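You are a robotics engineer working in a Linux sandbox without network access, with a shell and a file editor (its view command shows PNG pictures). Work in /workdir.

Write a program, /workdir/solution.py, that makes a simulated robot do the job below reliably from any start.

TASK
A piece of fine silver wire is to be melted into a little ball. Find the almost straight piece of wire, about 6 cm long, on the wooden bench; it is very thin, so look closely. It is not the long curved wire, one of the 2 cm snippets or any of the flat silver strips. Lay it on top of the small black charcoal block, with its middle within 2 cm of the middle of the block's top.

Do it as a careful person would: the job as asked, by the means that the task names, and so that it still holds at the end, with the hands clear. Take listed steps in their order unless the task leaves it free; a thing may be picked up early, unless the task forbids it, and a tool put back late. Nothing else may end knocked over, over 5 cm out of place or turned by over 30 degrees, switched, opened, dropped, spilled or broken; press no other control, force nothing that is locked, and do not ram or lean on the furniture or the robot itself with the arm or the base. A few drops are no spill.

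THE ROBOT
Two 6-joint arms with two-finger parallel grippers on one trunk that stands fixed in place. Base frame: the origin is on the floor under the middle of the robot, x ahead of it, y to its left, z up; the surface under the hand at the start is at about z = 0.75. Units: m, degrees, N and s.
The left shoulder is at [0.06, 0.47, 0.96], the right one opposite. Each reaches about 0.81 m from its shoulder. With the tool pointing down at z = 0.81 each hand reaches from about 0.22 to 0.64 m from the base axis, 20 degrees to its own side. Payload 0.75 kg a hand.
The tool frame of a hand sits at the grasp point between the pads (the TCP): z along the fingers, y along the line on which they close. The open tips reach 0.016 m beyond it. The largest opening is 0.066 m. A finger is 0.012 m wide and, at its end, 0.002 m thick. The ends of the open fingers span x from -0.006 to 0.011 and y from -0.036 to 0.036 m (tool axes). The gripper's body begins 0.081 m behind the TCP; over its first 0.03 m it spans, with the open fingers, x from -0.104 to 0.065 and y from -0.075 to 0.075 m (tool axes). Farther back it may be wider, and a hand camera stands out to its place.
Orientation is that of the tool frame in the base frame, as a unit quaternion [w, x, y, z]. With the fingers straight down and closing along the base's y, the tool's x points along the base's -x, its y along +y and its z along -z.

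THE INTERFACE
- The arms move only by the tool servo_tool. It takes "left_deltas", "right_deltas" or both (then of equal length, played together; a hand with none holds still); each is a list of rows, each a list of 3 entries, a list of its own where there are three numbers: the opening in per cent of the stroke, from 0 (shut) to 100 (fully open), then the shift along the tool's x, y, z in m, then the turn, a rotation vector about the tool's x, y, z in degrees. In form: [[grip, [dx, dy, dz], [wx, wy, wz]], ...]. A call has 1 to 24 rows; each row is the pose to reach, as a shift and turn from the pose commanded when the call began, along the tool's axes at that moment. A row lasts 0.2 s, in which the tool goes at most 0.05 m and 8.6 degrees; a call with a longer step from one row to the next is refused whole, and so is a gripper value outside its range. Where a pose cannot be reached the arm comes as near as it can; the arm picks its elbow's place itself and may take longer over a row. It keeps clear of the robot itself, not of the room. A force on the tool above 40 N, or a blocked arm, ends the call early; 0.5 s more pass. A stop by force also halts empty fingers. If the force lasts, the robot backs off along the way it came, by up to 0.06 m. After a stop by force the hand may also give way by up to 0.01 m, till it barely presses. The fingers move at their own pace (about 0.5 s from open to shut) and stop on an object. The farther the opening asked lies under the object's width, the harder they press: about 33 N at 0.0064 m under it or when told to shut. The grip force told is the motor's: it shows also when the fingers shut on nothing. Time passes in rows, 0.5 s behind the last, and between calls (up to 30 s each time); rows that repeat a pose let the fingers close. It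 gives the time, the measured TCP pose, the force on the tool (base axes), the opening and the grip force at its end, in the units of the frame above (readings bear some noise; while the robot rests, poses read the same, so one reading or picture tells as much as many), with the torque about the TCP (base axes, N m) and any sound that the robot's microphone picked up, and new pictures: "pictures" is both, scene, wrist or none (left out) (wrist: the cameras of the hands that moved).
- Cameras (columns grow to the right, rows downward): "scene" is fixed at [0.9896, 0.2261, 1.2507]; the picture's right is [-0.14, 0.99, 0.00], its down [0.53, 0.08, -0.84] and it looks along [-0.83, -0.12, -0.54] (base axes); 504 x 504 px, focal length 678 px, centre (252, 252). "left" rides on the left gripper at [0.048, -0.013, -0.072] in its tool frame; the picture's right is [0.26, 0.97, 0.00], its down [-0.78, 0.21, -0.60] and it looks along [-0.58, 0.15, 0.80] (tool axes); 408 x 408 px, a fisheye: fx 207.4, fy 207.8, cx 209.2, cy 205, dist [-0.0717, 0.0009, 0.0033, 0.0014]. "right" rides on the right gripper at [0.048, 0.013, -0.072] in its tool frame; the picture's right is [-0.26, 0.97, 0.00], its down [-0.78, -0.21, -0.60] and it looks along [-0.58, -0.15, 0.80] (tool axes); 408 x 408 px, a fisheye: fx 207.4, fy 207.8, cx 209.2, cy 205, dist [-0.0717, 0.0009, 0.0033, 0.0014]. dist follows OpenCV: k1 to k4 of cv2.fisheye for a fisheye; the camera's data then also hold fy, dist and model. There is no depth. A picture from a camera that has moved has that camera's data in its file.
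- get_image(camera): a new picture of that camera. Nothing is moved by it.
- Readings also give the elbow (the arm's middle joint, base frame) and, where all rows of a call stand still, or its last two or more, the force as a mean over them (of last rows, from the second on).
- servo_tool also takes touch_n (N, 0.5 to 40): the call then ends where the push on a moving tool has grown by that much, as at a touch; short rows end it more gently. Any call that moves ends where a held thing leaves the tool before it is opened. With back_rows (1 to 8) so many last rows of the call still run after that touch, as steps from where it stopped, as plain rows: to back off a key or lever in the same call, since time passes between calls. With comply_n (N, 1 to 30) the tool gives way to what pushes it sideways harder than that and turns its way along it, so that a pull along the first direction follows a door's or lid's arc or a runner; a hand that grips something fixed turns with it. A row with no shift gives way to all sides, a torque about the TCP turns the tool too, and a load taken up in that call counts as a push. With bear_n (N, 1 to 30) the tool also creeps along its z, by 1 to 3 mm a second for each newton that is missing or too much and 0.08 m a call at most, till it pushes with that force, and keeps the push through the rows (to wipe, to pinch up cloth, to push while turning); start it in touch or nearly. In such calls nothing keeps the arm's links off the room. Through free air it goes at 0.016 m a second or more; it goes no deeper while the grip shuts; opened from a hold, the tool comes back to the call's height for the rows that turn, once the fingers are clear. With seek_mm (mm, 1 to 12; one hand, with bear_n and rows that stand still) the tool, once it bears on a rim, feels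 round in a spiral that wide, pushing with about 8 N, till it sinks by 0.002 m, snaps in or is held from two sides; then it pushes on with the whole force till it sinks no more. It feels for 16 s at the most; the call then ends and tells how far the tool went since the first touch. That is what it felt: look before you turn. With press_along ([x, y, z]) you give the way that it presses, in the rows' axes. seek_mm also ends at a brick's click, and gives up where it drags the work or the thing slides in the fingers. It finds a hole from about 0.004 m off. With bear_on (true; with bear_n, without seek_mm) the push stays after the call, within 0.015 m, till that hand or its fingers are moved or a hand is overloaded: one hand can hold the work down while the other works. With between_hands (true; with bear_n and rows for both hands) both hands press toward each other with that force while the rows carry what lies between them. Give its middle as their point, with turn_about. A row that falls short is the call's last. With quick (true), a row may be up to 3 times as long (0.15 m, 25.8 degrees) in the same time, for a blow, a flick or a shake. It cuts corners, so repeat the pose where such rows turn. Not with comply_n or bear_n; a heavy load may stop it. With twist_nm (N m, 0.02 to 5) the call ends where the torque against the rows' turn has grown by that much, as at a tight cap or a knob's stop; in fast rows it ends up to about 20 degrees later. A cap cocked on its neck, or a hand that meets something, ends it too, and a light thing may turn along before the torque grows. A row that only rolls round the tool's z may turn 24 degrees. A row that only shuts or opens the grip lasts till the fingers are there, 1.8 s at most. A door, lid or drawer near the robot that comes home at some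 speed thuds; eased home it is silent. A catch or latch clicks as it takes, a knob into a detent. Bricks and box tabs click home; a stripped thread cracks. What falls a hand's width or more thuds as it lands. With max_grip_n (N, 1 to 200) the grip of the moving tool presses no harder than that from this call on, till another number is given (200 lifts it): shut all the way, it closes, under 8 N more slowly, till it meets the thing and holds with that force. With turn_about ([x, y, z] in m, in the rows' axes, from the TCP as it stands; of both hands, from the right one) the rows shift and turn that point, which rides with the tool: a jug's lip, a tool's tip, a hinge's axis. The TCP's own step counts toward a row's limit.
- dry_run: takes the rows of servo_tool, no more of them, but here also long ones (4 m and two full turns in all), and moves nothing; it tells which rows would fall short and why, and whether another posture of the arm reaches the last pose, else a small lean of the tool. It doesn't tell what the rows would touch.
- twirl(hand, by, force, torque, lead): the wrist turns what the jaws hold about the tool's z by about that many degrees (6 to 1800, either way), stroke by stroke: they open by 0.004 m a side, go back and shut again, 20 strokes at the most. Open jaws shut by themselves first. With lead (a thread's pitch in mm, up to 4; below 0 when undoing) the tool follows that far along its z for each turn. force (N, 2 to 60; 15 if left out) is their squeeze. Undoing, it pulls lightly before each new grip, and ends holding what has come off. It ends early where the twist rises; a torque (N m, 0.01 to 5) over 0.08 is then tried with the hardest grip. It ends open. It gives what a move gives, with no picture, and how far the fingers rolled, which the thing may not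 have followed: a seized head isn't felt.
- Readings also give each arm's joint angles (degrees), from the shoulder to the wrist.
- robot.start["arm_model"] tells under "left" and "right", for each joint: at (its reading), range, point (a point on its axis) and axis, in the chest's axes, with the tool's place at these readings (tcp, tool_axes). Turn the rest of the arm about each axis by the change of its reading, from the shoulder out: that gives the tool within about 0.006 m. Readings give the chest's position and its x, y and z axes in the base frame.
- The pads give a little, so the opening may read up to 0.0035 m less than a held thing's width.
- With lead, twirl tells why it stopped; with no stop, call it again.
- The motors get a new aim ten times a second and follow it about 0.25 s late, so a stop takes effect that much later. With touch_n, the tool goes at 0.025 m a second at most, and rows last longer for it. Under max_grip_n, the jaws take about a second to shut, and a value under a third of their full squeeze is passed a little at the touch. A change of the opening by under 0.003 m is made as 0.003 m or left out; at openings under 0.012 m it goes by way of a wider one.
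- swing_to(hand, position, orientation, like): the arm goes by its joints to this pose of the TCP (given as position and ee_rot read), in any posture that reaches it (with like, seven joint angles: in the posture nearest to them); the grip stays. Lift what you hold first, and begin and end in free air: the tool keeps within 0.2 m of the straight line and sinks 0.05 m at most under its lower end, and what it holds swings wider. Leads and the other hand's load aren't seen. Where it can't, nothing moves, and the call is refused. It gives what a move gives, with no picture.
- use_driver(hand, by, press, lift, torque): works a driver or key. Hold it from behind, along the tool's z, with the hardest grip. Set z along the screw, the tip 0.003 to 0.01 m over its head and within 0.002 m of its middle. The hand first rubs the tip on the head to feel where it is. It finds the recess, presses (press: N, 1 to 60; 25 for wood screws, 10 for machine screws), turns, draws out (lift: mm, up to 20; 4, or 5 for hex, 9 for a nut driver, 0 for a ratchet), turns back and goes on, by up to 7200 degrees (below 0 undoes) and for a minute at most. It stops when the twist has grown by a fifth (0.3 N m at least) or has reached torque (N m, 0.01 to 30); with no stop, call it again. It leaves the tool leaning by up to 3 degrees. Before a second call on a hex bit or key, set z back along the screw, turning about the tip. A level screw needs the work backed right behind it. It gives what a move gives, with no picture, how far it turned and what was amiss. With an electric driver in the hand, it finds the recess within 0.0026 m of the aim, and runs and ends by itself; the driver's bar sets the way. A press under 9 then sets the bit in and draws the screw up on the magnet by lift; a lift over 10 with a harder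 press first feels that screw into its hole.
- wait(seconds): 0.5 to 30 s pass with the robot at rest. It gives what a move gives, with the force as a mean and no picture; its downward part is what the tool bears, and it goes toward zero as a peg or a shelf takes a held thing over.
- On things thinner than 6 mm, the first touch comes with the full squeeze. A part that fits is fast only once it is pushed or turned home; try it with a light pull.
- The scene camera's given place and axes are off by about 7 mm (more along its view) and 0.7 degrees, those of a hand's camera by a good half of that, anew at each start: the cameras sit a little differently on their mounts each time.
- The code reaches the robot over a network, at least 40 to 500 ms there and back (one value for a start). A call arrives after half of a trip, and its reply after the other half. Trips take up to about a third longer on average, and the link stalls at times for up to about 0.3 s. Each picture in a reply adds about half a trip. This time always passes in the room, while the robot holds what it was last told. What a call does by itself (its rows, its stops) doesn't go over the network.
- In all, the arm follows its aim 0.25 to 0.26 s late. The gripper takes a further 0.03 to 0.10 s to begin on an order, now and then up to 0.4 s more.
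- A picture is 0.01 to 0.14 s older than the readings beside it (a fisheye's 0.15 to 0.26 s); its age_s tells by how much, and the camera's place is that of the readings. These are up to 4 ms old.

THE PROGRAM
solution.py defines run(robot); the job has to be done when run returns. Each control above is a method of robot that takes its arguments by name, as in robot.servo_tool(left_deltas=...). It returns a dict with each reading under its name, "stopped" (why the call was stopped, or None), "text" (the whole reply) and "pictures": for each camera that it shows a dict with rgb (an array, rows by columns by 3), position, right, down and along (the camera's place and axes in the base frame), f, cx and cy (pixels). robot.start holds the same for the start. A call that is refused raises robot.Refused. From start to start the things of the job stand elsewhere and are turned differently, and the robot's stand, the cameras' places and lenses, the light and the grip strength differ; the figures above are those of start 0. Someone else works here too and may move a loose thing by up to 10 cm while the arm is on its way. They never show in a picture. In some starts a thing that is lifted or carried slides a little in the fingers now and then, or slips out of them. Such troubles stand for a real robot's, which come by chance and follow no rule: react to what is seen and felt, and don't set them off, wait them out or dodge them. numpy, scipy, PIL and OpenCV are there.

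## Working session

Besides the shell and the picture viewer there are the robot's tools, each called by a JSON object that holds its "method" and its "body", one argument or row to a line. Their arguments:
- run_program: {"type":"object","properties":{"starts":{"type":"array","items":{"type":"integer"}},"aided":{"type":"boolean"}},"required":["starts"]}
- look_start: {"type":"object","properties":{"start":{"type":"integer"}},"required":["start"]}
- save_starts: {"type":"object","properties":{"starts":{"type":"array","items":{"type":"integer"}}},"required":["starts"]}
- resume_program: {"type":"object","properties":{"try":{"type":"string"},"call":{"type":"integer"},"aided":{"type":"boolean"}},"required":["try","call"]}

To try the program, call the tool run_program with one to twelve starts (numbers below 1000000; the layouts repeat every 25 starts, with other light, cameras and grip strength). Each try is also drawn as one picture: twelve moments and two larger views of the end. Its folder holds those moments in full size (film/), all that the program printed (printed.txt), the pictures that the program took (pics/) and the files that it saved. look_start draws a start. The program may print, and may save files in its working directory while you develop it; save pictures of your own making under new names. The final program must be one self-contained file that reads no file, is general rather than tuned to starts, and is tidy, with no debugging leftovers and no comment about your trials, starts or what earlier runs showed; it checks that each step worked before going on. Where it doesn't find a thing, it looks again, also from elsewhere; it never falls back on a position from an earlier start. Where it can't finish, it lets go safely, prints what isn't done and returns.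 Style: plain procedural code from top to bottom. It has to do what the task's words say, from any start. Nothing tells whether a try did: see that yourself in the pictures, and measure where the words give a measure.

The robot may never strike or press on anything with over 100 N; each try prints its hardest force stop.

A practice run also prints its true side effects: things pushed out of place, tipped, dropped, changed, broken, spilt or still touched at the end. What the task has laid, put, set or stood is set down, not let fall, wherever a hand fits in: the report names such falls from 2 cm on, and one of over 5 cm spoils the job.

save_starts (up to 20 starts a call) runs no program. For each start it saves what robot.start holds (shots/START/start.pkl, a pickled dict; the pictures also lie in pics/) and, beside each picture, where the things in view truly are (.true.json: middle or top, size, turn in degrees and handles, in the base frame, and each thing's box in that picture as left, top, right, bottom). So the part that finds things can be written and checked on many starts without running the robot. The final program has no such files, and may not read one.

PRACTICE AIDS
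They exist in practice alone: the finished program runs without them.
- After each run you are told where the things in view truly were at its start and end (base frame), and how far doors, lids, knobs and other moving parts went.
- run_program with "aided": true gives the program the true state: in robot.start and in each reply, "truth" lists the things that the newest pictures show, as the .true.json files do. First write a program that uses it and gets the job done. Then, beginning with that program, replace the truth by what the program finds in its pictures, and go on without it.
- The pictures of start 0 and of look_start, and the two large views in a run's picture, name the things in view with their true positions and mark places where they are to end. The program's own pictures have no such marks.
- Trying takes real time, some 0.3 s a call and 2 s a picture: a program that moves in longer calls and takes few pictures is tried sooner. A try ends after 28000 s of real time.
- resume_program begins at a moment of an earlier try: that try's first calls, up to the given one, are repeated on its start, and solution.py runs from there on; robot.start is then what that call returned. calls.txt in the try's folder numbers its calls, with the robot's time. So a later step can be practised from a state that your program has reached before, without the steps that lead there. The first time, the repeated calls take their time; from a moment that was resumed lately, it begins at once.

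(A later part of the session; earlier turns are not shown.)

```bash
cd /workdir; cat runs/020_*/res.txt | cut -c1-260; echo; cat runs/019_*/res.txt | cut -c1-170 | head -90
```

```text
# look survey 309 345 shift [-11.4  -5.7   9.4] twist [ 1.4 -7.8 -4.2] tip [0.41  0.043 0.939]
# STOPPED stopped in row 4 (left hand): the force on the tool passed its limit a
flat 1 {'along': 0, 'press': 1, 'force': 6, 'post': 25, 'lean': 0} 8.0/0.1 z18.7 F9 w0 t0 | off 0.1 0.4 rot 0.2 -0.1 | SHUT 0.6/1.9 z18.8 F6 w1 t20 | POST 0.0/0.4 z19.0 F3 w0 t3 | 0.0/0.5 z19.2 F6 w0 t2 | 0.0/0.0 z19.5 F-4 w0 t0 | UP 0.0/0.1 z45.2 F-9 w0 t0 
flat 1 {'along': 0, 'press': 1, 'force': 6, 'post': 12, 'lean': 0} 8.0/0.0 z18.9 F9 w0 t0 | off -0.3 -0.4 rot -0.0 -0.0 | SHUT 0.0/0.0 z18.9 F7 w0 t0 | POST 0.0/0.0 z18.8 F15 w0 t0 | 0.0/0.0 z18.9 F6 w0 t0 | 0.0/0.0 z19.2 F-3 w0 t0 | UP 0.0/0.0 z43.6 F-9 w0 t0
# STOPPED stopped in row 7 (left hand): the force on the tool passed its limit a
flat 1 {'along': -4, 'press': 1, 'force': 6, 'post': 25, 'lean': 0} 7.7/0.0 z19.2 F6 w0 t0 | off -1.8 -0.8 rot -0.4 0.3 | SHUT 0.0/1.4 z19.0 F10 w2 t70 | POST 0.0/1.3 z19.0 F4 w2 t70 | 0.0/0.9 z19.2 F6 w2 t66 | 0.0/0.1 z19.3 F-5 w2 t69 | UP 0.0/0.0 z45.4 F-10 
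flat 1 {'along': 0, 'press': 1, 'force': 6, 'post': 12, 'lean': 0} 8.0/0.0 z18.8 F8 w0 t0 | off 0.3 -0.5 rot 0.1 -0.2 | SHUT 0.3/1.6 z19.2 F8 w2 t70 | POST 0.3/2.0 z19.0 F13 w2 t70 | 0.3/1.4 z19.3 F7 w2 t70 | 0.0/0.7 z19.6 F-3 w2 t72 | UP 0.0/0.0 z42.1 F-10 w0
# STOPPED stopped in row 1 (left hand): the force on the tool passed its limit a
flat 1 {'along': 0, 'press': 1, 'force': 6, 'post': 25, 'lean': 0} 8.0/0.0 z18.8 F8 w0 t0 | off -1.1 -0.4 rot 0.1 -0.1 | SHUT 0.0/0.9 z19.4 F4 w1 t4 | POST 0.6/2.1 z18.9 F32 w1 t5 | 0.0/0.1 z19.6 F6 w0 t1 | 0.0/0.0 z19.7 F-2 w0 t0 | UP 0.0/0.0 z42.1 F-10 w0 t0
flat 1 {'along': 0, 'press': 1, 'force': 6, 'post': 12, 'lean': 5} 8.0/0.0 z18.8 F9 w0 t0 | off -0.7 -0.6 rot -0.1 -0.1 | SHUT 0.0/0.8 z19.4 F6 w2 t78 | POST 0.0/1.4 z18.9 F15 w2 t73 | 0.0/0.6 z19.1 F8 w2 t73 | 0.0/0.2 z19.2 F-2 w2 t77 | UP 0.0/0.1 z41.6 F-10 
# STOPPED stopped in row 1 (left hand): the force on the tool passed its limit a
FLIP -1 {'along': 4, 'press': 1, 'force': 6, 'post': 12, 'lean': 5} 8.0/0.1 z19.3 F8 w0 t180 | off 0.3 -0.3 rot 0.1 0.1 | SHUT 0.0/0.1 z20.1 F1 w0 t180 | POST 0.0/0.1 z19.3 F18 w0 t180 | 0.0/0.7 z19.4 F3 w0 t180 | 0.0/0.0 z19.4 F-3 w0 t180 | UP 0.0/0.1 z42.7 F
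FLIP -1 {'along': 0, 'press': 1, 'force': 6, 'post': 12, 'lean': 5} 8.0/0.0 z19.4 F8 w0 t180 | off 0.3 -0.3 rot 0.0 -0.1 | SHUT 0.0/26.1 z19.4 F9 w0 t180 | POST 0.0/25.6 z19.4 F16 w0 t180 | 0.0/25.4 z19.4 F6 w0 t180 | 0.0/25.6 z19.5 F-4 w0 t0 | UP 0.0/25.8 z42
flat 1 {'along': -4, 'press': 1, 'force': 6, 'post': 25, 'lean': 0} 8.0/0.0 z18.7 F9 w0 t0 | off 0.8 -0.1 rot 0.1 -0.3 | SHUT 0.6/1.7 z18.6 F7 w0 t0 | POST 0.6/2.1 z18.6 F30 w1 t17 | 0.6/2.0 z18.7 F6 w1 t17 | 0.6/1.7 z19.0 F-4 w1 t20 | UP 0.6/2.5 z44.1 F-8 w26
flat 1 {'along': 0, 'press': 1, 'force': 6, 'post': 12, 'lean': 5} 8.3/0.2 z19.1 F9 w0 t0 | off 1.4 0.6 rot 0.2 -0.4 | SHUT 0.0/25.3 z20.1 F9 w0 t0 | POST 0.0/25.3 z19.6 F17 w0 t2 | 0.0/26.4 z19.8 F5 w1 t5 | 0.0/26.0 z19.9 F-2 w1 t5 | UP 0.0/26.2 z43.9 F-10 w0
# look survey 347 383 shift [  8.1 -26.4   3.8] twist [ 0.5 -7.7 -4. ] tip [0.425  0.0297 0.9344]
flat 1 {'along': -4, 'press': 1, 'force': 6, 'post': 12, 'lean': 0} 8.3/0.2 z18.8 F9 w0 t0 | off -2.5 -0.4 rot 0.1 0.4 | SHUT 0.9/1.8 z18.9 F9 w0 t0 | POST 0.9/1.5 z18.8 F16 w0 t0 | 0.9/1.0 z18.9 F5 w0 t0 | 0.7/0.9 z19.3 F-0 w1 t28 | UP 0.5/0.1 z44.1 F-10 w0 t
# STOPPED stopped in row 5 (left hand): the force on the tool passed its limit a
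flat 1 {'along': -4, 'press': 1, 'force': 6, 'post': 25, 'lean': 0} 8.7/0.4 z18.7 F8 w0 t0 | off 0.2 0.2 rot 0.2 -0.2 | SHUT 0.0/20.6 z19.4 F8 w0 t1 | POST 0.0/0.2 z19.5 F-0 w0 t0 | 0.0/0.2 z19.1 F3 w0 t0 | 0.0/0.0 z19.2 F-5 w0 t0 | UP 0.0/0.0 z45.2 F-10 w0 t0
flat 1 {'along': 4, 'press': 1, 'force': 6, 'post': 12, 'lean': 0} 8.0/0.2 z18.7 F8 w0 t0 | off 1.0 0.8 rot 0.1 0.2 | SHUT 0.7/0.6 z18.8 F7 w1 t20 | POST 0.7/1.0 z18.6 F16 w2 t20 | 0.7/1.2 z18.9 F8 w1 t21 | 0.7/1.2 z19.1 F0 w2 t68 | UP 0.2/0.0 z39.0 F-9 w2 t63
flat 1 {'along': 0, 'press': 1, 'force': 6, 'post': 12, 'lean': 0} 8.5/0.1 z18.8 F8 w0 t0 | off 0.9 0.4 rot 0.2 -0.0 | SHUT 0.0/20.1 z19.5 F8 w0 t1 | POST 0.0/20.2 z19.3 F16 w0 t3 | 0.0/20.7 z19.5 F7 w0 t2 | 0.0/20.1 z19.9 F-1 w0 t0 | UP 0.0/20.2 z42.7 F-10 w0
# STOPPED stopped in row 7 (left hand): the force on the tool passed its limit a
flat 1 {'along': 0, 'press': 1, 'force': 6, 'post': 25, 'lean': 5} 8.0/0.5 z18.7 F8 w0 t0 | off 0.9 -0.0 rot 0.1 -0.2 | SHUT 0.7/0.8 z18.8 F5 w1 t24 | POST 0.7/1.1 z18.3 F0 w2 t19 | 0.7/1.1 z18.8 F3 w2 t24 | 0.7/1.2 z18.5 F-4 w2 t23 | UP 0.7/1.1 z43.6 F-9 w27 
# STOPPED stopped in row 1 (left hand): the force on the tool passed its limit a
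# STOPPED stopped in row 7 (left hand): the force on the tool passed its limit a
flat 1 {'along': -4, 'press': 1, 'force': 6, 'post': 25, 'lean': 0} 8.5/0.2 z18.7 F9 w0 t0 | off -1.1 0.8 rot -0.1 0.0 | SHUT 0.0/20.4 z19.3 F1 w1 t5 | POST 0.0/20.5 z19.1 F4 w0 t2 | 0.0/20.5 z19.3 F6 w0 t1 | 0.0/20.5 z19.3 F-4 w0 t1 | UP 0.0/20.2 z45.4 F-9 w0
#   settle 6 [-2.2  1.7 -2.3] [0.5 0.5 0. ]
flat 1 {'along': -4, 'press': 1, 'force': 6, 'post': 25, 'lean': 0} 8.0/0.1 z18.8 F7 w0 t0 | off -1.1 -0.3 rot 0.1 0.4 | SHUT 0.7/1.2 z19.1 F6 w1 t20 | POST 0.7/1.4 z18.7 F34 w5 t131 | 0.7/1.6 z18.7 F5 w5 t131 | 0.7/1.3 z19.1 F-3 w6 t130 | UP 0.7/1.4 z40.9 F-9
# STOPPED stopped in row 6 (left hand): the force on the tool passed its limit a
FLIP -1 {'along': 0, 'press': 1, 'force': 6, 'post': 25, 'lean': 5} 9.0/0.4 z18.5 F7 w0 t180 | off 0.3 0.6 rot 0.2 0.1 | SHUT 0.0/19.9 z19.0 F8 w1 t175 | POST 0.0/20.5 z18.7 F5 w0 t180 | 0.0/20.7 z18.8 F8 w0 t180 | 0.0/20.1 z18.8 F-5 w0 t180 | UP 0.0/19.9 z46.
FLIP -1 {'along': 0, 'press': 1, 'force': 6, 'post': 12, 'lean': 5} 8.0/0.2 z18.5 F10 w0 t180 | off 2.6 -1.2 rot 0.0 -0.6 | SHUT 0.5/0.5 z18.9 F8 w1 t175 | POST 0.7/1.4 z18.7 F17 w1 t175 | 0.5/0.4 z18.9 F7 w1 t175 | 0.2/0.1 z19.2 F-2 w0 t180 | UP 0.2/0.1 z43.2
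FLIP -1 {'along': 0, 'press': 1, 'force': 6, 'post': 25, 'lean': 5} 8.5/0.1 z18.7 F8 w0 t180 | off 0.3 -0.7 rot 0.0 -0.2 | SHUT 0.0/21.8 z18.8 F9 w1 t161 | POST 0.0/20.4 z18.5 F34 w0 t0 | 0.0/20.9 z18.6 F2 w0 t0 | 0.0/20.1 z18.7 F-4 w0 t0 | UP 0.0/20.6 z44.7 F
# look survey 415 448 shift [-6.5  1.9  1.8] twist [-0.9  0.4  0.4] tip [0.4136 0.0554 0.9334]
flat 1 {'along': -7, 'press': 1, 'force': 6, 'lean': 48} 7.8/0.1 z17.9 F7 w0 t0 | off -1.1 -0.7 rot -0.2 0.3 | SHUT 0.6/1.9 z18.3 F5 w1 t18 | 0.6/1.9 z18.3 F5 w1 t18 | 0.0/0.8 z18.2 F-6 w2 t68 | UP 0.0/0.1 z46.5 F-11 w2 t62 
flat 1 {'along': 0, 'press': 1, 'force': 6, 'lean': 48} 8.1/0.0 z17.8 F9 w0 t0 | off 1.8 1.4 rot 0.0 -0.3 | SHUT 0.3/1.3 z18.0 F6 w0 t3 | 0.3/2.0 z18.0 F5 w0 t2 | 0.6/1.6 z17.8 F-3 w1 t17 | UP 0.0/0.1 z45.6 F-11 w0 t0 
flat 1 {'along': 7, 'press': 1, 'force': 6, 'lean': 48} 8.1/0.1 z18.1 F10 w0 t0 | off 0.8 0.3 rot 0.0 0.4 | SHUT 0.6/1.8 z18.0 F6 w5 t153 | 0.6/1.5 z18.0 F5 w5 t154 | 0.6/1.4 z17.9 F-6 w5 t154 | UP 0.6/1.4 z44.1 F-11 w31 t153 HELD
FLIP -1 {'along': -7, 'press': 1, 'force': 6, 'lean': 48} 8.1/0.1 z18.0 F8 w0 t180 | off -0.5 -1.2 rot 0.0 -0.5 | SHUT 0.0/21.2 z17.9 F8 w0 t180 | 0.0/21.6 z17.9 F8 w0 t180 | 0.0/21.3 z18.1 F-6 w0 t180 | UP 0.0/21.2 z42.0 F-12 w0 t180 
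FLIP -1 {'along': -7, 'press': 1, 'force': 6, 'lean': 48} 8.1/0.5 z17.9 F11 w0 t180 | off 2.1 -0.7 rot 0.2 -0.1 | SHUT 0.0/0.1 z18.4 F8 w2 t112 | 0.0/0.1 z18.4 F8 w2 t112 | 0.0/0.0 z18.2 F-2 w2 t113 | UP 0.0/0.1 z44.9 F-12 w0 t180 
FLIP -1 {'along': 0, 'press': 1, 'force': 6, 'lean': 48} 8.1/0.1 z17.7 F7 w0 t180 | off -0.0 -0.1 rot 0.4 0.2 | SHUT 0.0/0.1 z18.8 F8 w0 t180 | 0.3/0.1 z18.7 F7 w0 t179 | 0.3/0.1 z18.3 F-7 w0 t179 | UP 0.0/0.1 z45.2 F-12 w0 t180 
FLIP -1 {'along': 0, 'press': 1, 'force': 6, 'lean': 48} 8.4/0.1 z17.9 F9 w0 t180 | off 1.4 -0.3 rot 0.2 0.4 | SHUT 0.6/0.1 z17.9 F10 w0 t177 | 0.6/0.4 z17.9 F8 w0 t180 | 0.6/0.1 z17.9 F-6 w0 t180 | UP 0.6/0.0 z44.5 F-12 w0 t180 
FLIP -1 {'along': 0, 'press': 1, 'force': 6, 'lean': 48} 7.3/0.3 z17.9 F8 w0 t180 | off -0.4 0.7 rot 0.1 0.2 | SHUT 0.0/0.2 z18.5 F7 w0 t179 | 0.0/0.0 z18.5 F8 w0 t179 | 0.0/0.1 z17.8 F-5 w0 t180 | UP 0.0/0.1 z45.3 F-12 w0 t180 
FLIP -1 {'along': 0, 'press': 1, 'force': 6, 'lean': 35} 7.8/0.1 z17.9 F7 w0 t180 | off 1.6 -0.5 rot -0.1 -0.2 | SHUT 0.0/0.6 z18.3 F7 w0 t177 | 0.0/0.3 z18.4 F7 w0 t178 | 0.0/0.6 z18.6 F-3 w0 t179 | UP 0.0/0.0 z42.7 F-9 w0 t180 
FLIP -1 {'along': 7, 'press': 1, 'force': 6, 'lean': 35} 8.1/0.1 z17.8 F9 w0 t180 | off -0.3 -0.6 rot -0.1 -0.3 | SHUT 0.3/0.2 z18.3 F9 w0 t178 | 0.3/0.3 z18.3 F8 w0 t177 | 0.0/0.0 z18.5 F-2 w0 t179 | UP 0.0/0.1 z40.5 F-10 w0 t180 
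# look survey 360 391 shift [ 2.4 -1.8 -4.6] twist [-0.7  0.7  1.2] tip [0.4204 0.0583 0.9366]
flat 1 {'along': 0, 'press': 1, 'force': 6, 'lean': 48} 8.0/0.0 z18.1 F10 w0 t0 | off -2.5 -0.8 rot -0.0 0.4 | SHUT 0.4/1.2 z18.2 F7 w1 t17 | 0.4/1.3 z18.2 F8 w1 t17 | 0.6/1.6 z18.1 F-4 w1 t18 | UP 0.0/0.1 z45.5 F-11 w0 t180 
FLIP -1 {'along': 0, 'press': 1, 'force': 6, 'lean': 48} 8.0/0.1 z18.2 F9 w0 t180 | off 0.6 -0.2 rot -0.1 0.2 | SHUT 0.0/0.1 z18.9 F7 w0 t180 | 0.0/0.0 z18.8 F7 w0 t180 | 0.0/0.0 z18.6 F-5 w0 t178 | UP 0.0/0.1 z46.4 F-11 w0 t180 
FLIP -1 {'along': -7, 'press': 1, 'force': 6, 'lean': 48} 8.0/0.1 z18.1 F6 w0 t180 | off 1.9 0.3 rot 0.1 -0.2 | SHUT 0.4/1.4 z18.4 F5 w1 t163 | 0.4/1.7 z18.4 F4 w1 t163 | 0.6/1.2 z17.9 F-6 w1 t163 | UP 0.0/0.1 z46.7 F-12 w0 t180 
FLIP -1 {'along': 7, 'press': 1, 'force': 6, 'lean': 48} 8.0/0.2 z18.0 F9 w0 t180 | off 0.9 -1.1 rot 0.2 -0.5 | SHUT 0.4/0.7 z18.1 F7 w0 t179 | 0.4/1.0 z18.1 F6 w0 t179 | 0.2/0.8 z18.3 F-4 w2 t112 | UP 0.2/0.1 z45.2 F-11 w2 t118 
#   settle 6 [ 3.2 -4.8 11.2] [-1.  -0.7  0.2]
FLIP -1 {'along': 7, 'press': 1, 'force': 6, 'lean': 35} 8.2/0.1 z18.2 F9 w0 t180 | off 0.8 -1.0 rot 0.0 -0.1 | SHUT 0.6/1.1 z18.1 F6 w0 t179 | 0.6/1.1 z18.1 F5 w0 t179 | 0.2/0.1 z18.0 F-6 w0 t180 | UP 0.2/0.0 z43.4 F-9 w0 t180 
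#   settle 6 [0.3 0.5 0.4] [-0.1  0.1  0.2]
FLIP -1 {'along': 7, 'press': 1, 'force': 6, 'lean': 35} 8.6/0.2 z17.8 F9 w0 t180 | off 1.6 -0.5 rot -0.0 -0.6 | SHUT 0.0/25.9 z18.6 F8 w1 t175 | 0.0/25.9 z18.7 F8 w1 t176 | 0.0/25.9 z18.7 F-2 w0 t179 | UP 0.0/26.2 z41.7 F-11 w0 t180 
FLIP -1 {'along': -7, 'press': 1, 'force': 6, 'lean': 35} 8.0/0.1 z20.4 F6 w0 t180 | off 1.1 -0.4 rot 0.0 -0.4 | SHUT 0.0/0.0 z20.6 F6 w0 t180 | 0.0/0.1 z20.5 F6 w0 t180 | 0.0/0.1 z18.7 F-7 w0 t180 | UP 0.0/0.0 z44.9 F-9 w0 t180 
FLIP -1 {'along': 7, 'press': 1, 'force': 6, 'lean': 48} 8.0/0.1 z17.7 F7 w0 t180 | off 0.4 -0.8 rot -0.2 -0.3 | SHUT 0.6/1.6 z17.9 F5 w1 t160 | 0.6/2.0 z17.9 F6 w1 t155 | 0.0/0.2 z18.1 F-4 w0 t179 | UP 0.0/0.1 z44.7 F-12 w0 t180 
FLIP -1 {'along': 7, 'press': 1, 'force': 6, 'lean': 48} 8.2/0.9 z17.7 F10 w0 t180 | off 1.7 0.4 rot 0.2 -0.0 | SHUT 0.2/0.0 z18.2 F8 w0 t179 | 0.4/0.0 z18.3 F8 w0 t178 | 0.2/0.1 z17.9 F-5 w0 t179 | UP 0.2/0.0 z44.7 F-11 w0 t180 
FLIP -1 {'along': 0, 'press': 1, 'force': 6, 'lean': 48} 8.4/0.0 z17.7 F10 w0 t180 | off 0.7 0.0 rot 0.2 -0.3 | SHUT 0.0/25.9 z18.3 F8 w0 t180 | 0.0/26.4 z18.3 F7 w0 t179 | 0.0/25.8 z18.2 F-5 w0 t180 | UP 0.0/25.6 z45.4 F-11 w0 t180 
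# look survey 389 416 shift [ -3.  -15.9  -2.3] twist [-1.5  0.5  1.1] tip [0.4158 0.0372 0.9334]
#   settle 6 [-2.3  2.3 -4.3] [ 0.6  0.5 -0.2]
flat 1 {'along': -4, 'press': 1, 'force': 6, 'post': 25, 'lean': 0} 8.3/0.3 z15.7 F6 w0 t0 | off -1.5 -0.2 rot -0.2 0.3 | SHUT 0.6/1.4 z15.8 F5 w5 t49 | POST 0.0/23.1 z16.5 F28 w0 t3 | 0.0/22.7 z16.4 F6 w0 t3 | 0.0/22.4 z16.8 F-0 w0 t0 | UP 0.0/22.2 z36.1 F-8 
flat 1 {'along': -4, 'press': 1, 'force': 6, 'post': 25, 'lean': 0} 8.3/0.6 z15.7 F7 w0 t0 | off 1.3 0.2 rot 0.1 -0.2 | SHUT 0.6/1.3 z15.8 F6 w0 t0 | POST 0.0/0.1 z16.4 F30 w0 t3 | 0.3/0.1 z15.9 F6 w6 t41 | 0.3/0.0 z16.0 F-0 w0 t180 | UP 0.3/0.0 z34.4 F-8 w0 t
FLIP -1 {'along': 4, 'press': 1, 'force': 6, 'post': 12, 'lean': 0} 8.3/0.1 z15.9 F6 w0 t180 | off 0.6 -1.2 rot -0.2 -0.1 | SHUT 0.6/0.0 z15.9 F6 w0 t180 | POST 0.0/22.8 z16.5 F15 w1 t175 | 0.0/22.6 z16.4 F7 w0 t178 | 0.0/23.0 z16.7 F0 w0 t179 | UP 0.0/22.2 z3
FLIP -1 {'along': -4, 'press': 1, 'force': 6, 'post': 12, 'lean': 5} 8.0/0.6 z16.2 F8 w0 t180 | off 0.3 -0.5 rot 0.0 -0.0 | SHUT 0.6/0.6 z16.1 F8 w-750 t0 | POST 0.6/1.8 z16.0 F16 w-750 t0 | 0.6/1.3 z16.3 F6 w-750 t0 | 0.3/0.1 z16.3 F-3 w-750 t0 | UP 0.3/0.0 z
gone [([2.498, 0.998, 0.0], 95.0, 0, [0.0, 0.001])]
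# look survey 341 383 shift [-10.2   0.3   0. ] twist [-0.8  0.5  0.9] tip [0.4113 0.056  0.9331]
flat 1 {'along': 7, 'press': 1, 'force': 6, 'lean': 48} 7.9/0.0 z17.8 F6 w0 t0 | off -0.2 0.1 rot -0.1 -0.3 | SHUT 0.3/2.1 z17.8 F4 w1 t14 | 0.3/2.0 z17.8 F4 w1 t15 | 0.4/2.1 z18.2 F-7 w1 t17 | UP 0.6/3.2 z44.7 F-11 w31 t89 HELD
flat 1 {'along': 0, 'press': 1, 'force': 6, 'lean': 48} 8.4/0.1 z18.3 F8 w0 t0 | off 1.0 -0.7 rot 0.2 -0.1 | SHUT 0.0/25.6 z18.0 F8 w0 t180 | 0.0/25.5 z18.0 F7 w0 t180 | 0.0/26.0 z18.0 F-6 w0 t180 | UP 0.0/26.2 z47.5 F-10 w0 t180 
# STOPPED stopped in row 3 (left hand): the force on the tool passed its limit a
FLIP -1 {'along': 0, 'press': 1, 'force': 6, 'lean': 35} 7.9/0.1 z18.9 F7 w0 t180 | off -0.5 -0.7 rot 0.1 0.2 | SHUT 0.3/2.2 z19.0 F5 w0 t180 | 0.3/1.7 z19.0 F4 w0 t180 | 0.3/1.8 z19.0 F-1 w0 t180 | UP 0.0/0.1 z21.9 F4 w0 t180 
FLIP -1 {'along': -7, 'press': 1, 'force': 6, 'lean': 48} 7.9/0.0 z17.5 F10 w0 t180 | off -1.0 1.1 rot -0.1 0.0 | SHUT 0.3/1.7 z17.6 F7 w0 t179 | 0.3/1.4 z17.6 F6 w0 t179 | 0.6/2.3 z17.4 F-6 w1 t160 | UP 0.0/0.0 z42.5 F-13 w0 t180 
no wire {'score': 0.2964625954627991, 'at': array([ 0.33315679, -0.00639327,  0.75      ]), 'heading': -52.5, 'side': -1, 'on': 0.4199550747871399, 'beyond': 0.1367582082748413}
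# look survey 303 336 shift [ 5.9 15.4 -2.6] twist [1.3 2.  0.6] tip [0.4242 0.069  0.9259]
PUSH {'along': 0, 'press': 1, 'pre': 12, 'push': [-20, 30, -30, 30, -30, 30, -10], 'step': 5} 7.9/0.1 z14.8 F8 w0 t0 | off -1.7 -0.8 rot -0.1 0.2 | [-9. 12.] -89.0 0 z15.1 F7 | [-8.  5.] -89.0 0 z15.0 F6 | [-10.  12.] -89.0 0 z14.9 F7 | [-9.  4.] -89.0 0 z15.1
PUSH {'along': 0, 'press': 1, 'pre': 12, 'push': [20, -30, 30, -30, 30, -30, 10], 'step': 2} 7.9/0.7 z14.8 F8 w0 t0 | off -1.2 -1.0 rot -0.1 0.1 | [-6.  3.] -89.0 0 z15.0 F6 | [-8. 11.] -89.0 0 z14.9 F8 | [-5.  4.] -89.0 0 z15.1 F6 | [-7. 11.] -89.0 0 z15.0 F6
PUSH {'along': 0, 'press': 1, 'pre': 12, 'push': [-20, 30, -30, 30, -30, 30, -10], 'step': 5} 8.2/0.7 z15.1 F8 w0 t0 | off 0.7 0.9 rot 0.2 -0.0 | [-10.  12.] -88.0 0 z15.1 F6 | [-9.  4.] -88.0 0 z15.1 F4 | [-12.  12.] -89.0 0 z15.2 F7 | [-9.  4.] -88.0 0 z15.2
PUSH {'along': 0, 'press': 1, 'pre': 18, 'push': [20, -30, 30, -30, 30, -30, 10], 'step': 5} 12.0/0.1 z14.9 F10 w0 t0 | off -0.5 -0.0 rot -0.1 0.4 | [-11.   2.] -87.0 0 z15.1 F6 | [-13.  14.] -88.0 0 z15.2 F6 | [-13.   2.] -87.0 0 z15.0 F5 | [-14.  14.] -88.0 
PUSH {'along': 0, 'press': 1, 'pre': 18, 'push': [-20, 30, -30, 30, -30, 30, -10], 'step': 5} 11.8/0.2 z14.8 F10 w0 t0 | off -1.4 -0.0 rot -0.2 0.3 | [-8. 13.] -86.0 0 z15.0 F6 | [-5.  2.] -86.0 0 z15.1 F3 | [-9. 14.] -86.0 0 z15.0 F6 | [-7.  2.] -86.0 0 z15.1
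PUSH {'along': 0, 'press': 1, 'pre': 18, 'push': [20, -30, 30, -30, 30, -30, 10], 'step': 5} 12.0/0.1 z14.9 F7 w0 t0 | off -0.6 0.1 rot 0.1 0.0 | [-8.  4.] -85.0 0 z15.4 F4 | [-12.  13.] -86.0 0 z15.4 F7 | [-10.   1.] -86.0 0 z15.0 F3 | [-11.  13.] -86.0 0 z15
< truncated lines 78-93 >
...0/0.0 z15.6 F-4 w2 t116 | UP 0.0/0.0 z43.5 F-7 w
FLIP -1 {'along': 0, 'press': 1, 'force': 6, 'post': 12, 'lean': 5} 8.3/0.6 z15.1 F6 w0 t180 | off 0.4 -1.5 rot 0.3 -0.1 | SHUT 0.5/1.0 z15.0 F7 w1 t157 | POST 0.5/0.6 z15.3 F16 w2 t109 | 0.5/0.6 z15.5 F5 w2 t114 | 0.5/1.1 z15.4 F1 w2 t115 | UP 0.3/0.0 z30.4 F
FLIP -1 {'along': 4, 'press': 1, 'force': 6, 'post': 12, 'lean': 0} 8.8/0.3 z14.7 F7 w0 t180 | off 2.8 -1.5 rot 0.5 -0.4 | SHUT 0.0/26.0 z14.7 F9 w0 t180 | POST 0.0/25.4 z14.6 F17 w0 t180 | 0.0/25.2 z14.7 F5 w0 t180 | 0.0/25.9 z14.6 F-2 w0 t180 | UP 0.0/26.2 z
FLIP -1 {'along': 0, 'press': 1, 'force': 6, 'post': 12, 'lean': 0} 8.3/1.6 z14.7 F6 w0 t180 | off -0.6 -0.9 rot 0.3 0.2 | SHUT 0.0/25.9 z14.8 F5 w0 t180 | POST 0.0/26.4 z14.7 F16 w0 t180 | 0.0/26.0 z14.7 F5 w0 t180 | 0.0/25.5 z14.7 F-1 w0 t180 | UP 0.0/25.5 z
# STOPPED stopped in row 3 (left hand): the held thing left the tool; the comman
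FLIP -1 {'along': -4, 'press': 1, 'force': 6, 'post': 12, 'lean': 5} 7.8/0.0 z15.1 F6 w0 t180 | off -1.0 0.2 rot -0.2 0.0 | SHUT 0.5/3.1 z14.8 F6 w1 t154 | POST 0.5/3.6 z15.3 F16 w1 t159 | 0.5/2.9 z14.9 F5 w0 t180 | 0.5/3.1 z14.7 F-2 w0 t177 | UP 0.0/0.1 z30.5
FLIP -1 {'along': 0, 'press': 1, 'force': 6, 'post': 25, 'lean': 0} 7.8/0.1 z14.5 F8 w2 t137 | off -0.4 -0.4 rot -0.2 -0.3 | SHUT 0.5/3.6 z14.7 F6 w4 t119 | POST 0.8/5.0 z14.6 F27 w4 t120 | 0.5/4.2 z14.7 F5 w4 t119 | 0.5/4.2 z14.8 F-1 w4 t118 | UP 0.5/3.5 z35.
FLIP -1 {'along': 4, 'press': 1, 'force': 6, 'post': 25, 'lean': 0} 7.8/0.1 z14.3 F7 w2 t124 | off 2.1 -0.6 rot -0.0 -0.3 | SHUT 0.5/3.2 z14.6 F7 w3 t161 | POST 0.5/4.5 z14.5 F27 w3 t164 | 0.5/3.2 z14.6 F5 w3 t164 | 0.5/3.7 z14.5 F-1 w3 t163 | UP 0.5/3.1 z34.7
# STOPPED stopped in row 4 (left hand): the held thing left the tool; the comman
# STOPPED stopped in row 4 (left hand): the held thing left the tool; the comman
FLIP -1 {'along': 0, 'press': 1, 'force': 6, 'post': 25, 'lean': 0} 7.8/0.1 z14.6 F6 w1 t178 | off 0.3 -1.2 rot 0.1 -0.3 | SHUT 0.5/3.2 z14.7 F5 w2 t160 | POST 0.8/3.2 z14.7 F0 w2 t91 | 0.8/3.4 z14.7 F5 w3 t91 | 0.8/3.2 z14.6 F-4 w3 t90 | UP 0.0/0.1 z25.6 F-1 
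no wire {'score': 0.24105118215084076, 'at': array([0.56419947, 0.1646486 , 0.75      ]), 'heading': -92.5, 'side': 1, 'on': 0.29394906759262085, 'beyond': 0.07116642594337463}

# look survey 312 336 shift [19.1 -4.9 -4.4] twist [ 0.1 -2.5  3.7] tip [0.4371 0.0474 0.9303]
# STOPPED stopped in row 2 (left hand): the held thing left the tool; the comman
flat 1 {'along': 0, 'press': 1, 'force': 2} 8.0/0.0 z17.0 F7 w0 t0 | off 3.0 1.1 rot -0.2 -0.4 | SHUT 0.6/2.2 z17.1 F6 w1 t20 | 0.6/1.4 z17.1 F6 w1 t19 | 0.0/0.6 z17.9 F0
flat -1 {'along': 14, 'press': 4, 'force': 2} 8.2/0.0 z17.1 F10 w0 t0 | off 0.3 -1.1 rot 0.2 -0.4 | SHUT 0.8/1.1 z17.3 F6 w0 t0 | 0.8/1.4 z17.3 F8 w0 t0 | 0.8/1.6 z17.2 F
# STOPPED stopped in row 3 (left hand): the held thing left the tool; the comman
flat -1 {'along': 0, 'press': 1, 'force': 6} 7.2/0.1 z16.9 F8 w0 t0 | off -0.9 0.5 rot -0.3 0.3 | SHUT 0.6/5.9 z17.0 F6 w0 t0 | 0.4/5.9 z17.2 F7 w0 t0 | 0.4/5.7 z17.3 F-0
#   settle 6 [ 1.6 -1.4  1.9] [-0.4 -0.3 -0.1]
# STOPPED stopped in row 1 (left hand): the force on the tool passed its limit a
FLIP -1 {'along': -21, 'press': 4, 'force': 6} 8.4/1.1 z16.8 F11 w2 t117 | off -0.6 -0.6 rot 0.2 0.2 | SHUT 0.0/25.5 z18.4 F-0 w1 t4 | 0.0/25.8 z18.3 F-3 w0 t0 | 0.0/26.0
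#   settle 6 [ 1.4 -1.2  0.3] [-0.3 -0.3  0.1]
flat -1 {'along': 21, 'press': 1, 'force': 6} 8.0/0.1 z17.1 F7 w0 t0 | off 0.8 1.0 rot -0.2 -0.3 | SHUT 0.2/1.4 z17.3 F3 w1 t5 | 0.2/0.6 z17.6 F7 w0 t1 | 0.0/0.0 z17.6 F0
flat -1 {'along': 21, 'press': 1, 'force': 6} 7.8/0.1 z17.2 F6 w0 t0 | off -0.5 -0.5 rot -0.1 0.2 | SHUT 0.0/0.8 z17.2 F6 w0 t0 | 0.0/0.5 z17.2 F6 w0 t0 | 0.0/0.1 z17.2 F
flat -1 {'along': -14, 'press': 4, 'force': 6} 6.7/0.0 z17.1 F9 w0 t0 | off -0.2 -0.6 rot 0.1 -0.0 | SHUT 0.0/1.6 z17.3 F8 w-165 t157 | 0.0/1.6 z17.3 F8 w-750 t0 | 0.0/1.
gone [([1.026, -1.559, 0.0], 56.0, 0, [0.0, 0.001])]
# look survey 400 450 shift [-6.7 -3.5  5.3] twist [-1.5  0.   1.2] tip [0.418  0.0455 0.9337]
flat 1 {'along': 0, 'press': 1, 'force': 6} 7.8/0.0 z15.7 F7 w0 t0 | off 3.3 0.0 rot 0.2 -0.2 | SHUT 0.3/1.7 z16.6 F8 w0 t1 | 0.0/1.1 z16.6 F7 w0 t1 | 0.0/0.0 z16.6 F-3 w
no wire {'score': 0.5363005995750427, 'at': array([0.46624139, 0.12565681, 0.75      ]), 'heading': np.float64(-72.5), 'side': -1, 'on': 0.582382321357727, 'beyond': 0.05
# look survey 311 347 shift [-11.8  -6.1   9.6] twist [ 1.4 -7.8 -4.2] tip [0.4143 0.0397 0.9398]
# STOPPED stopped in row 3 (left hand): the held thing left the tool; the comman
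flat 1 {'along': 0, 'press': 4, 'force': 6} 7.7/0.1 z18.8 F10 w0 t0 | off 0.5 0.3 rot -0.1 -0.2 | SHUT 0.6/3.7 z18.8 F7 w1 t20 | 0.6/3.1 z18.8 F7 w1 t19 | 0.3/2.9 z19.4 F
flat 1 {'along': 0, 'press': 1, 'force': 2} 8.0/0.1 z19.0 F8 w0 t0 | off -0.9 -0.5 rot -0.0 -0.0 | SHUT 0.0/0.0 z18.9 F6 w-741 t31 | 0.0/0.1 z18.9 F6 w-750 t0 | 0.0/0.1 z
gone [([1.313, 0.706, 0.0], -170.0, 0, [0.0, 0.001])]
# look survey 349 391 shift [  7.6 -26.8   4.2] twist [ 0.5 -7.7 -4. ] tip [0.4281 0.0266 0.9338]
flat 1 {'along': 0, 'press': 1, 'force': 6} 8.0/0.1 z18.6 F8 w0 t0 | off 1.3 0.2 rot 0.1 -0.3 | SHUT 0.2/0.6 z19.1 F9 w2 t66 | 0.2/0.2 z19.2 F9 w2 t66 | 0.0/0.0 z19.6 F-2
flat 1 {'along': 21, 'press': 1, 'force': 2} 7.8/0.1 z18.8 F7 w0 t0 | off 0.6 0.3 rot 0.2 -0.3 | SHUT 0.2/0.8 z19.3 F7 w4 t71 | 0.0/0.7 z19.4 F7 w4 t69 | 0.0/0.1 z19.7 F-
flat 1 {'along': -7, 'press': 4, 'force': 2} 8.0/0.3 z18.9 F10 w0 t0 | off -2.5 -0.9 rot 0.1 0.4 | SHUT 0.5/0.2 z18.7 F8 w1 t20 | 0.7/1.4 z18.7 F9 w1 t20 | 0.5/0.8 z19.3 
FLIP -1 {'along': -7, 'press': 4, 'force': 2} 8.5/0.7 z18.7 F9 w0 t180 | off -0.1 -0.8 rot 0.1 -0.2 | SHUT 0.0/20.1 z19.4 F11 w1 t175 | 0.0/20.5 z19.3 F9 w1 t175 | 0.0/21
FLIP -1 {'along': -21, 'press': 1, 'force': 6} 8.0/0.0 z19.0 F8 w0 t180 | off -2.0 0.9 rot -0.1 0.3 | SHUT 0.0/0.2 z18.9 F7 w-750 t0 | 0.0/0.0 z18.9 F7 w-750 t0 | 0.0/0.0
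gone [([0.308, 0.039, 0.0], -73.0, 0, [0.0, 0.001])]
# look survey 364 386 shift [ 2.5 -1.6 -4.5] twist [-0.7  0.7  1.2] tip [0.4238 0.0548 0.9375]
#   settle 6 [ 0.3  0.6 -2.9] [ 0.1  0.1 -0.2]
flat 1 {'along': 0, 'press': 4, 'force': 6} 8.0/0.2 z16.5 F9 w0 t0 | off 2.8 0.5 rot 0.3 -1.2 | SHUT 0.6/1.3 z16.4 F7 w1 t20 | 0.6/1.9 z16.4 F7 w1 t20 | 0.2/0.7 z16.9 F7 
# STOPPED stopped in row 1 (left hand): the force on the tool passed its limit a
flat 1 {'along': 7, 'press': 4, 'force': 6} 8.2/0.2 z16.3 F9 w0 t0 | off -0.5 0.2 rot 0.0 0.4 | SHUT 0.4/0.1 z17.1 F0 w0 t0 | 0.4/0.1 z17.4 F-1 w0 t0 | 0.4/0.0 z20.6 F-3 
flat 1 {'along': 21, 'press': 4, 'force': 2} 8.7/0.0 z16.4 F10 w0 t0 | off 0.4 0.1 rot -0.0 -0.2 | SHUT 0.0/25.3 z16.2 F8 w-695 t91 | 0.0/25.6 z16.2 F8 w-750 t0 | 0.0/25.
gone [([0.325, 0.028, 0.0], -167.0, 0, [0.0, 0.001])]
# look survey 203 316 shift [-13.   -0.5  12.3] twist [ 0.4 -2.6  3.7] tip [0.4074 0.0493 0.9402]
# STOPPED stopped in row 1 (left hand): the force on the tool passed its limit a
flat -1 {'along': 0, 'press': 1, 'force': 6} 7.7/0.1 z17.3 F8 w0 t0 | off 0.4 -0.2 rot 0.0 0.2 | SHUT 0.0/1.7 z18.0 F3 w0 t0 | 0.0/0.8 z18.1 F1 w0 t0 | 0.0/0.0 z18.3 F-7 
flat -1 {'along': 14, 'press': 1, 'force': 6} 7.7/0.0 z17.2 F8 w0 t0 | off 1.7 0.1 rot -0.0 -0.1 | SHUT 0.0/0.7 z17.9 F8 w0 t0 | 0.0/0.7 z18.0 F7 w0 t0 | 0.0/0.1 z18.1 F-
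flat -1 {'along': -14, 'press': 4, 'force': 6} 7.9/0.0 z17.3 F9 w0 t0 | off 1.5 -0.8 rot 0.1 -0.5 | SHUT 0.2/0.8 z17.8 F9 w0 t0 | 0.2/1.0 z17.9 F9 w0 t0 | 0.0/0.0 z18.0 F
# STOPPED stopped in row 2 (left hand): the held thing left the tool; the comman
flat 1 {'along': -7, 'press': 1, 'force': 2} 7.9/0.0 z17.0 F7 w0 t0 | off -0.2 -0.9 rot 0.0 -0.1 | SHUT 0.5/2.3 z16.9 F8 w1 t23 | 0.5/2.3 z16.9 F8 w1 t22 | 0.0/0.1 z17.7 
flat 1 {'along': 0, 'press': 1, 'force': 6} 7.9/0.0 z17.3 F7 w0 t0 | off -0.4 -1.2 rot -0.2 0.3 | SHUT 0.5/1.9 z17.0 F8 w0 t0 | 0.5/2.5 z17.0 F7 w0 t0 | 0.5/2.4 z17.4 F-3
flat 1 {'along': 0, 'press': 4, 'force': 2} 8.4/0.1 z17.0 F10 w0 t0 | off 0.9 0.2 rot 0.2 -0.3 | SHUT 1.7/2.8 z17.1 F9 w0 t0 | 1.4/2.0 z17.1 F8 w0 t0 | 0.7/0.1 z17.3 F-0 
gone [([0.39, 0.125, 0.0], -52.0, 0, [0.0, 0.001])]
# look survey 398 414 shift [ -2.9 -15.6  -2.1] twist [-1.5  0.4  1.1] tip [0.4204 0.0344 0.935 ]
#   settle 6 [-1.4  1.4 -3.8] [0.3 0.5 0. ]
flat 1 {'along': 0, 'press': 1, 'force': 6} 8.3/0.6 z15.8 F7 w0 t0 | off 0.4 0.3 rot 0.1 -0.1 | SHUT 0.6/0.9 z15.8 F6 w0 t0 | 0.6/0.4 z15.8 F6 w0 t0 | 0.6/1.2 z15.9 F-2 w
flat 1 {'along': -14, 'press': 4, 'force': 2} 7.4/1.1 z15.8 F10 w0 t0 | off 0.8 0.4 rot -0.0 0.1 | SHUT 0.0/1.7 z16.5 F8 w0 t2 | 0.0/0.9 z16.5 F9 w0 t2 | 0.0/0.1 z16.5 F-
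flat 1 {'along': 14, 'press': 4, 'force': 6} 8.3/0.8 z15.7 F10 w0 t0 | off 2.5 -0.1 rot 0.4 -0.3 | SHUT 0.0/22.4 z16.5 F9 w0 t2 | 0.0/23.3 z16.5 F8 w0 t2 | 0.0/22.9 z16.7
flat 1 {'along': -14, 'press': 4, 'force': 2} 8.6/1.5 z15.8 F9 w0 t0 | off -0.2 0.6 rot 0.0 0.1 | SHUT 8.6/2.2 z15.8 F9 w0 t0 | 8.6/1.7 z15.8 F8 w0 t0 | 0.0/22.9 z16.4 F-
flat 1 {'along': -21, 'press': 1, 'force': 6} 7.7/0.1 z15.9 F6 w0 t0 | off -1.5 -0.5 rot -0.1 0.4 | SHUT 0.0/0.1 z16.5 F9 w0 t1 | 0.0/0.1 z16.5 F8 w0 t0 | 0.0/0.2 z16.4 F
flat 1 {'along': 0, 'press': 1, 'force': 6} 8.3/1.1 z15.8 F8 w0 t0 | off 1.9 2.4 rot 0.2 -0.4 | SHUT 0.6/0.9 z15.8 F6 w1 t21 | 0.6/0.1 z15.8 F5 w1 t21 | 0.6/0.4 z15.8 F-2
gone [([2.56, 1.114, 0.0], 33.0, 180, [0.0, 0.001])]
# look survey 326 384 shift [-10.2   0.4   0.1] twist [-0.9  0.5  0.9] tip [0.4156 0.0527 0.934 ]
flat 1 {'along': 0, 'press': 1, 'force': 6} 8.1/0.4 z16.2 F8 w0 t0 | off -0.5 0.6 rot -0.2 0.1 | SHUT 0.7/1.6 z16.3 F6 w1 t20 | 0.7/1.2 z16.3 F6 w1 t20 | 0.2/0.0 z16.9 F1
flat 1 {'along': -21, 'press': 4, 'force': 6} 8.6/0.6 z16.2 F9 w0 t0 | off 0.9 -0.4 rot 0.0 -0.3 | SHUT 0.0/25.7 z17.1 F8 w0 t1 | 0.0/25.6 z17.1 F8 w0 t1 | 0.0/26.4 z16.9
flat 1 {'along': -14, 'press': 1, 'force': 2} 8.1/0.7 z16.3 F8 w0 t0 | off -1.4 -0.0 rot -0.0 0.2 | SHUT 0.3/0.5 z16.4 F4 w0 t0 | 0.3/0.3 z16.4 F4 w0 t0 | 0.2/0.0 z17.1 F
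flat 1 {'along': 0, 'press': 4, 'force': 2} 8.4/0.1 z16.2 F10 w0 t0 | off 2.6 -0.5 rot -0.1 -0.5 | SHUT 0.0/26.1 z16.9 F9 w1 t5 | 0.0/26.3 z16.9 F9 w1 t5 | 0.0/25.4 z17.0
flat 1 {'along': 21, 'press': 1, 'force': 6} 8.0/0.0 z16.3 F7 w0 t0 | off 2.1 0.5 rot 0.0 -0.7 | SHUT 0.0/0.1 z16.7 F8 w1 t3 | 0.0/0.0 z16.8 F8 w0 t0 | 0.1/0.1 z17.0 F-0 
# STOPPED stopped in row 5 (left hand): the held thing left the tool; the comman
flat 1 {'along': 0, 'press': 1, 'force': 2} 8.0/0.1 z16.1 F6 w0 t0 | off 1.4 0.7 rot -0.1 -0.1 | SHUT 0.6/1.4 z16.2 F6 w0 t0 | 0.6/2.2 z16.2 F7 w1 t5 | 0.6/2.7 z16.1 F-1 
flat 1 {'along': 0, 'press': 4, 'force': 6} 8.0/0.0 z16.1 F9 w0 t0 | off -0.5 0.2 rot 0.0 -0.3 | SHUT 0.0/0.0 z16.7 F8 w2 t70 | 0.0/0.0 z16.7 F9 w2 t70 | 0.0/0.4 z16.8 F-
flat 1 {'along': -7, 'press': 4, 'force': 6} 8.0/0.1 z16.1 F9 w0 t0 | off -0.0 0.1 rot -0.1 0.0 | SHUT 0.2/0.6 z16.3 F9 w0 t3 | 0.2/1.1 z16.4 F8 w0 t2 | 0.2/0.6 z16.5 F2 
# STOPPED stopped in row 5 (left hand): the held thing left the tool; the comman
flat 1 {'along': 0, 'press': 4, 'force': 6} 7.8/0.0 z16.0 F9 w0 t0 | off -1.0 1.0 rot 0.0 0.4 | SHUT 0.6/2.3 z16.2 F7 w0 t0 | 0.6/3.1 z16.2 F8 w0 t0 | 0.6/2.8 z16.2 F0 w0
flat 1 {'along': 21, 'press': 1, 'force': 6} 7.9/0.2 z16.0 F8 w0 t0 | off 1.4 1.0 rot -0.1 -0.2 | SHUT 0.0/0.7 z16.4 F8 w0 t1 | 0.0/0.4 z16.5 F8 w0 t1 | 0.0/0.1 z16.8 F-0
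# look survey 307 338 shift [ 6.  15.4 -2.8] twist [1.3 2.  0.6] tip [0.4282 0.0659 0.9258]
flat 1 {'along': 0, 'press': 4, 'force': 6} 8.2/0.3 z14.9 F14 w0 t0 | off -1.1 0.3 rot 0.2 0.3 | SHUT 1.4/4.1 z14.6 F15 w0 t0 | 1.4/4.3 z14.6 F15 w0 t0 | 0.5/1.3 z15.0 F1
flat 1 {'along': -14, 'press': 4, 'force': 6} 8.4/0.1 z14.8 F15 w0 t0 | off -0.8 -0.0 rot 0.2 -0.1 | SHUT 2.4/5.4 z14.8 F14 w0 t0 | 2.2/4.3 z14.8 F14 w0 t0 | 0.0/25.5 z20
flat 1 {'along': -14, 'press': 1, 'force': 2} 8.2/0.4 z15.2 F6 w0 t0 | off 2.0 0.7 rot 0.2 -0.4 | SHUT 0.7/1.0 z15.0 F4 w1 t24 | 0.7/1.0 z15.0 F6 w1 t24 | 0.5/0.4 z15.8 F
flat 1 {'along': 0, 'press': 4, 'force': 2} 8.9/0.1 z14.8 F13 w0 t0 | off -2.2 -0.2 rot 0.0 0.4 | SHUT 2.9/3.7 z14.8 F17 w0 t0 | 2.9/3.5 z14.8 F16 w0 t0 | 0.0/26.0 z15.6 
flat 1 {'along': 0, 'press': 4, 'force': 6} 7.9/0.0 z14.9 F13 w0 t0 | off -0.9 -0.3 rot -0.1 0.1 | SHUT 1.7/4.9 z14.9 F13 w0 t0 | 1.4/4.9 z14.9 F13 w0 t0 | 0.2/0.5 z15.4 
flat 1 {'along': 7, 'press': 1, 'force': 6} 8.2/1.1 z14.9 F9 w0 t0 | off -0.1 0.2 rot 0.0 0.4 | SHUT 0.5/1.0 z15.1 F7 w1 t20 | 0.5/0.4 z15.1 F7 w1 t19 | 0.2/0.1 z15.7 F-4
flat 1 {'along': 7, 'press': 1, 'force': 2} 8.6/0.3 z15.1 F9 w0 t0 | off 2.7 1.3 rot 0.2 -0.4 | SHUT 1.9/1.7 z14.8 F9 w0 t0 | 1.9/1.4 z14.8 F9 w0 t0 | 0.0/26.2 z15.9 F-2 
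flat 1 {'along': -7, 'press': 4, 'force': 2} 7.9/0.1 z14.9 F15 w0 t0 | off 1.1 0.7 rot 0.1 -0.2 | SHUT 0.2/0.9 z15.5 F14 w0 t1 | 0.2/0.8 z15.6 F14 w0 t1 | 0.0/0.0 z15.7 F
flat 1 {'along': 14, 'press': 1, 'force': 6} 7.9/0.0 z14.7 F8 w0 t0 | off -1.6 -1.5 rot -0.2 0.2 | SHUT 0.5/1.5 z15.5 F9 w0 t2 | 0.5/1.2 z15.5 F7 w0 t2 | 0.0/0.5 z15.7 F-
flat 1 {'along': 0, 'press': 4, 'force': 2} 7.7/0.1 z14.9 F12 w0 t0 | off 0.2 0.4 rot -0.2 0.1 | SHUT 0.0/1.1 z15.5 F12 w0 t1 | 0.0/0.9 z15.5 F12 w0 t1 | 0.0/0.1 z15.9 F-
# look survey 328 343 shift [10.5 10.1  1.8] twist [ 0.7  2.4 -0.1] tip [0.4299 0.0595 0.9299]
flat 1 {'along': 0, 'press': 1, 'force': 2} 8.0/0.6 z14.9 F8 w0 t0 | off -0.7 0.5 rot -0.3 0.0 | SHUT 0.7/1.5 z15.1 F7 w3 t20 | 0.7/1.9 z15.1 F7 w3 t20 | 0.7/1.3 z15.1 F-
flat 1 {'along': -14, 'press': 4, 'force': 6} 9.0/0.7 z14.9 F10 w0 t0 | off -0.0 -0.2 rot -0.1 0.0 | SHUT 0.0/25.6 z15.6 F12 w0 t1 | 0.0/25.9 z15.6 F12 w0 t1 | 0.0/25.6 z
flat 1 {'along': 14, 'press': 4, 'force': 6} 8.0/0.1 z15.0 F10 w0 t0 | off 3.0 0.2 rot 0.1 -0.5 | SHUT 0.2/0.7 z15.3 F11 w0 t1 | 0.2/0.5 z15.4 F11 w0 t1 | 0.0/0.1 z18.6 F
flat 1 {'along': 0, 'press': 1, 'force': 2} 8.0/0.1 z14.9 F8 w0 t0 | off 0.5 -0.1 rot 0.1 0.0 | SHUT 0.2/0.0 z15.6 F8 w0 t2 | 0.2/0.0 z15.6 F9 w0 t3 | 0.2/0.0 z15.7 F-4 w
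flat 1 {'along': 0, 'press': 1, 'force': 6} 8.5/0.1 z15.0 F9 w0 t0 | off -1.4 -0.3 rot -0.3 0.1 | SHUT 0.0/31.0 z15.0 F8 w0 t0 | 0.0/31.7 z15.0 F7 w3 t20 | 0.0/32.0 z15.0
flat 1 {'along': 7, 'press': 4, 'force': 6} 8.3/0.4 z14.6 F11 w0 t0 | off 1.1 -0.0 rot -0.2 0.0 | SHUT 0.7/1.1 z14.8 F13 w-31 t3 | 0.7/1.6 z14.8 F12 w-31 t3 | 0.5/0.0 z14
no wire {'score': 0.22301962971687317, 'at': array([0.3654551 , 0.22622598, 0.75      ]), 'heading': np.float64(-72.5), 'side': -1, 'on': 0.3180038630962372, 'beyond': 0.
# look survey 235 314 shift [ 10.1 -15.7   7.2] twist [-2.4  0.8 -0.8] tip [0.4331 0.0324 0.9309]
flat 1 {'along': 0, 'press': 4, 'force': 6} 7.5/0.0 z14.7 F8 w0 t0 | off 0.0 -0.4 rot 0.1 -0.0 | SHUT 0.0/1.8 z15.3 F8 w0 t1 | 0.0/1.6 z15.3 F9 w0 t1 | 0.0/0.1 z15.3 F1 w
# STOPPED stopped in row 1 (left hand): the held thing left the tool; the comman
```

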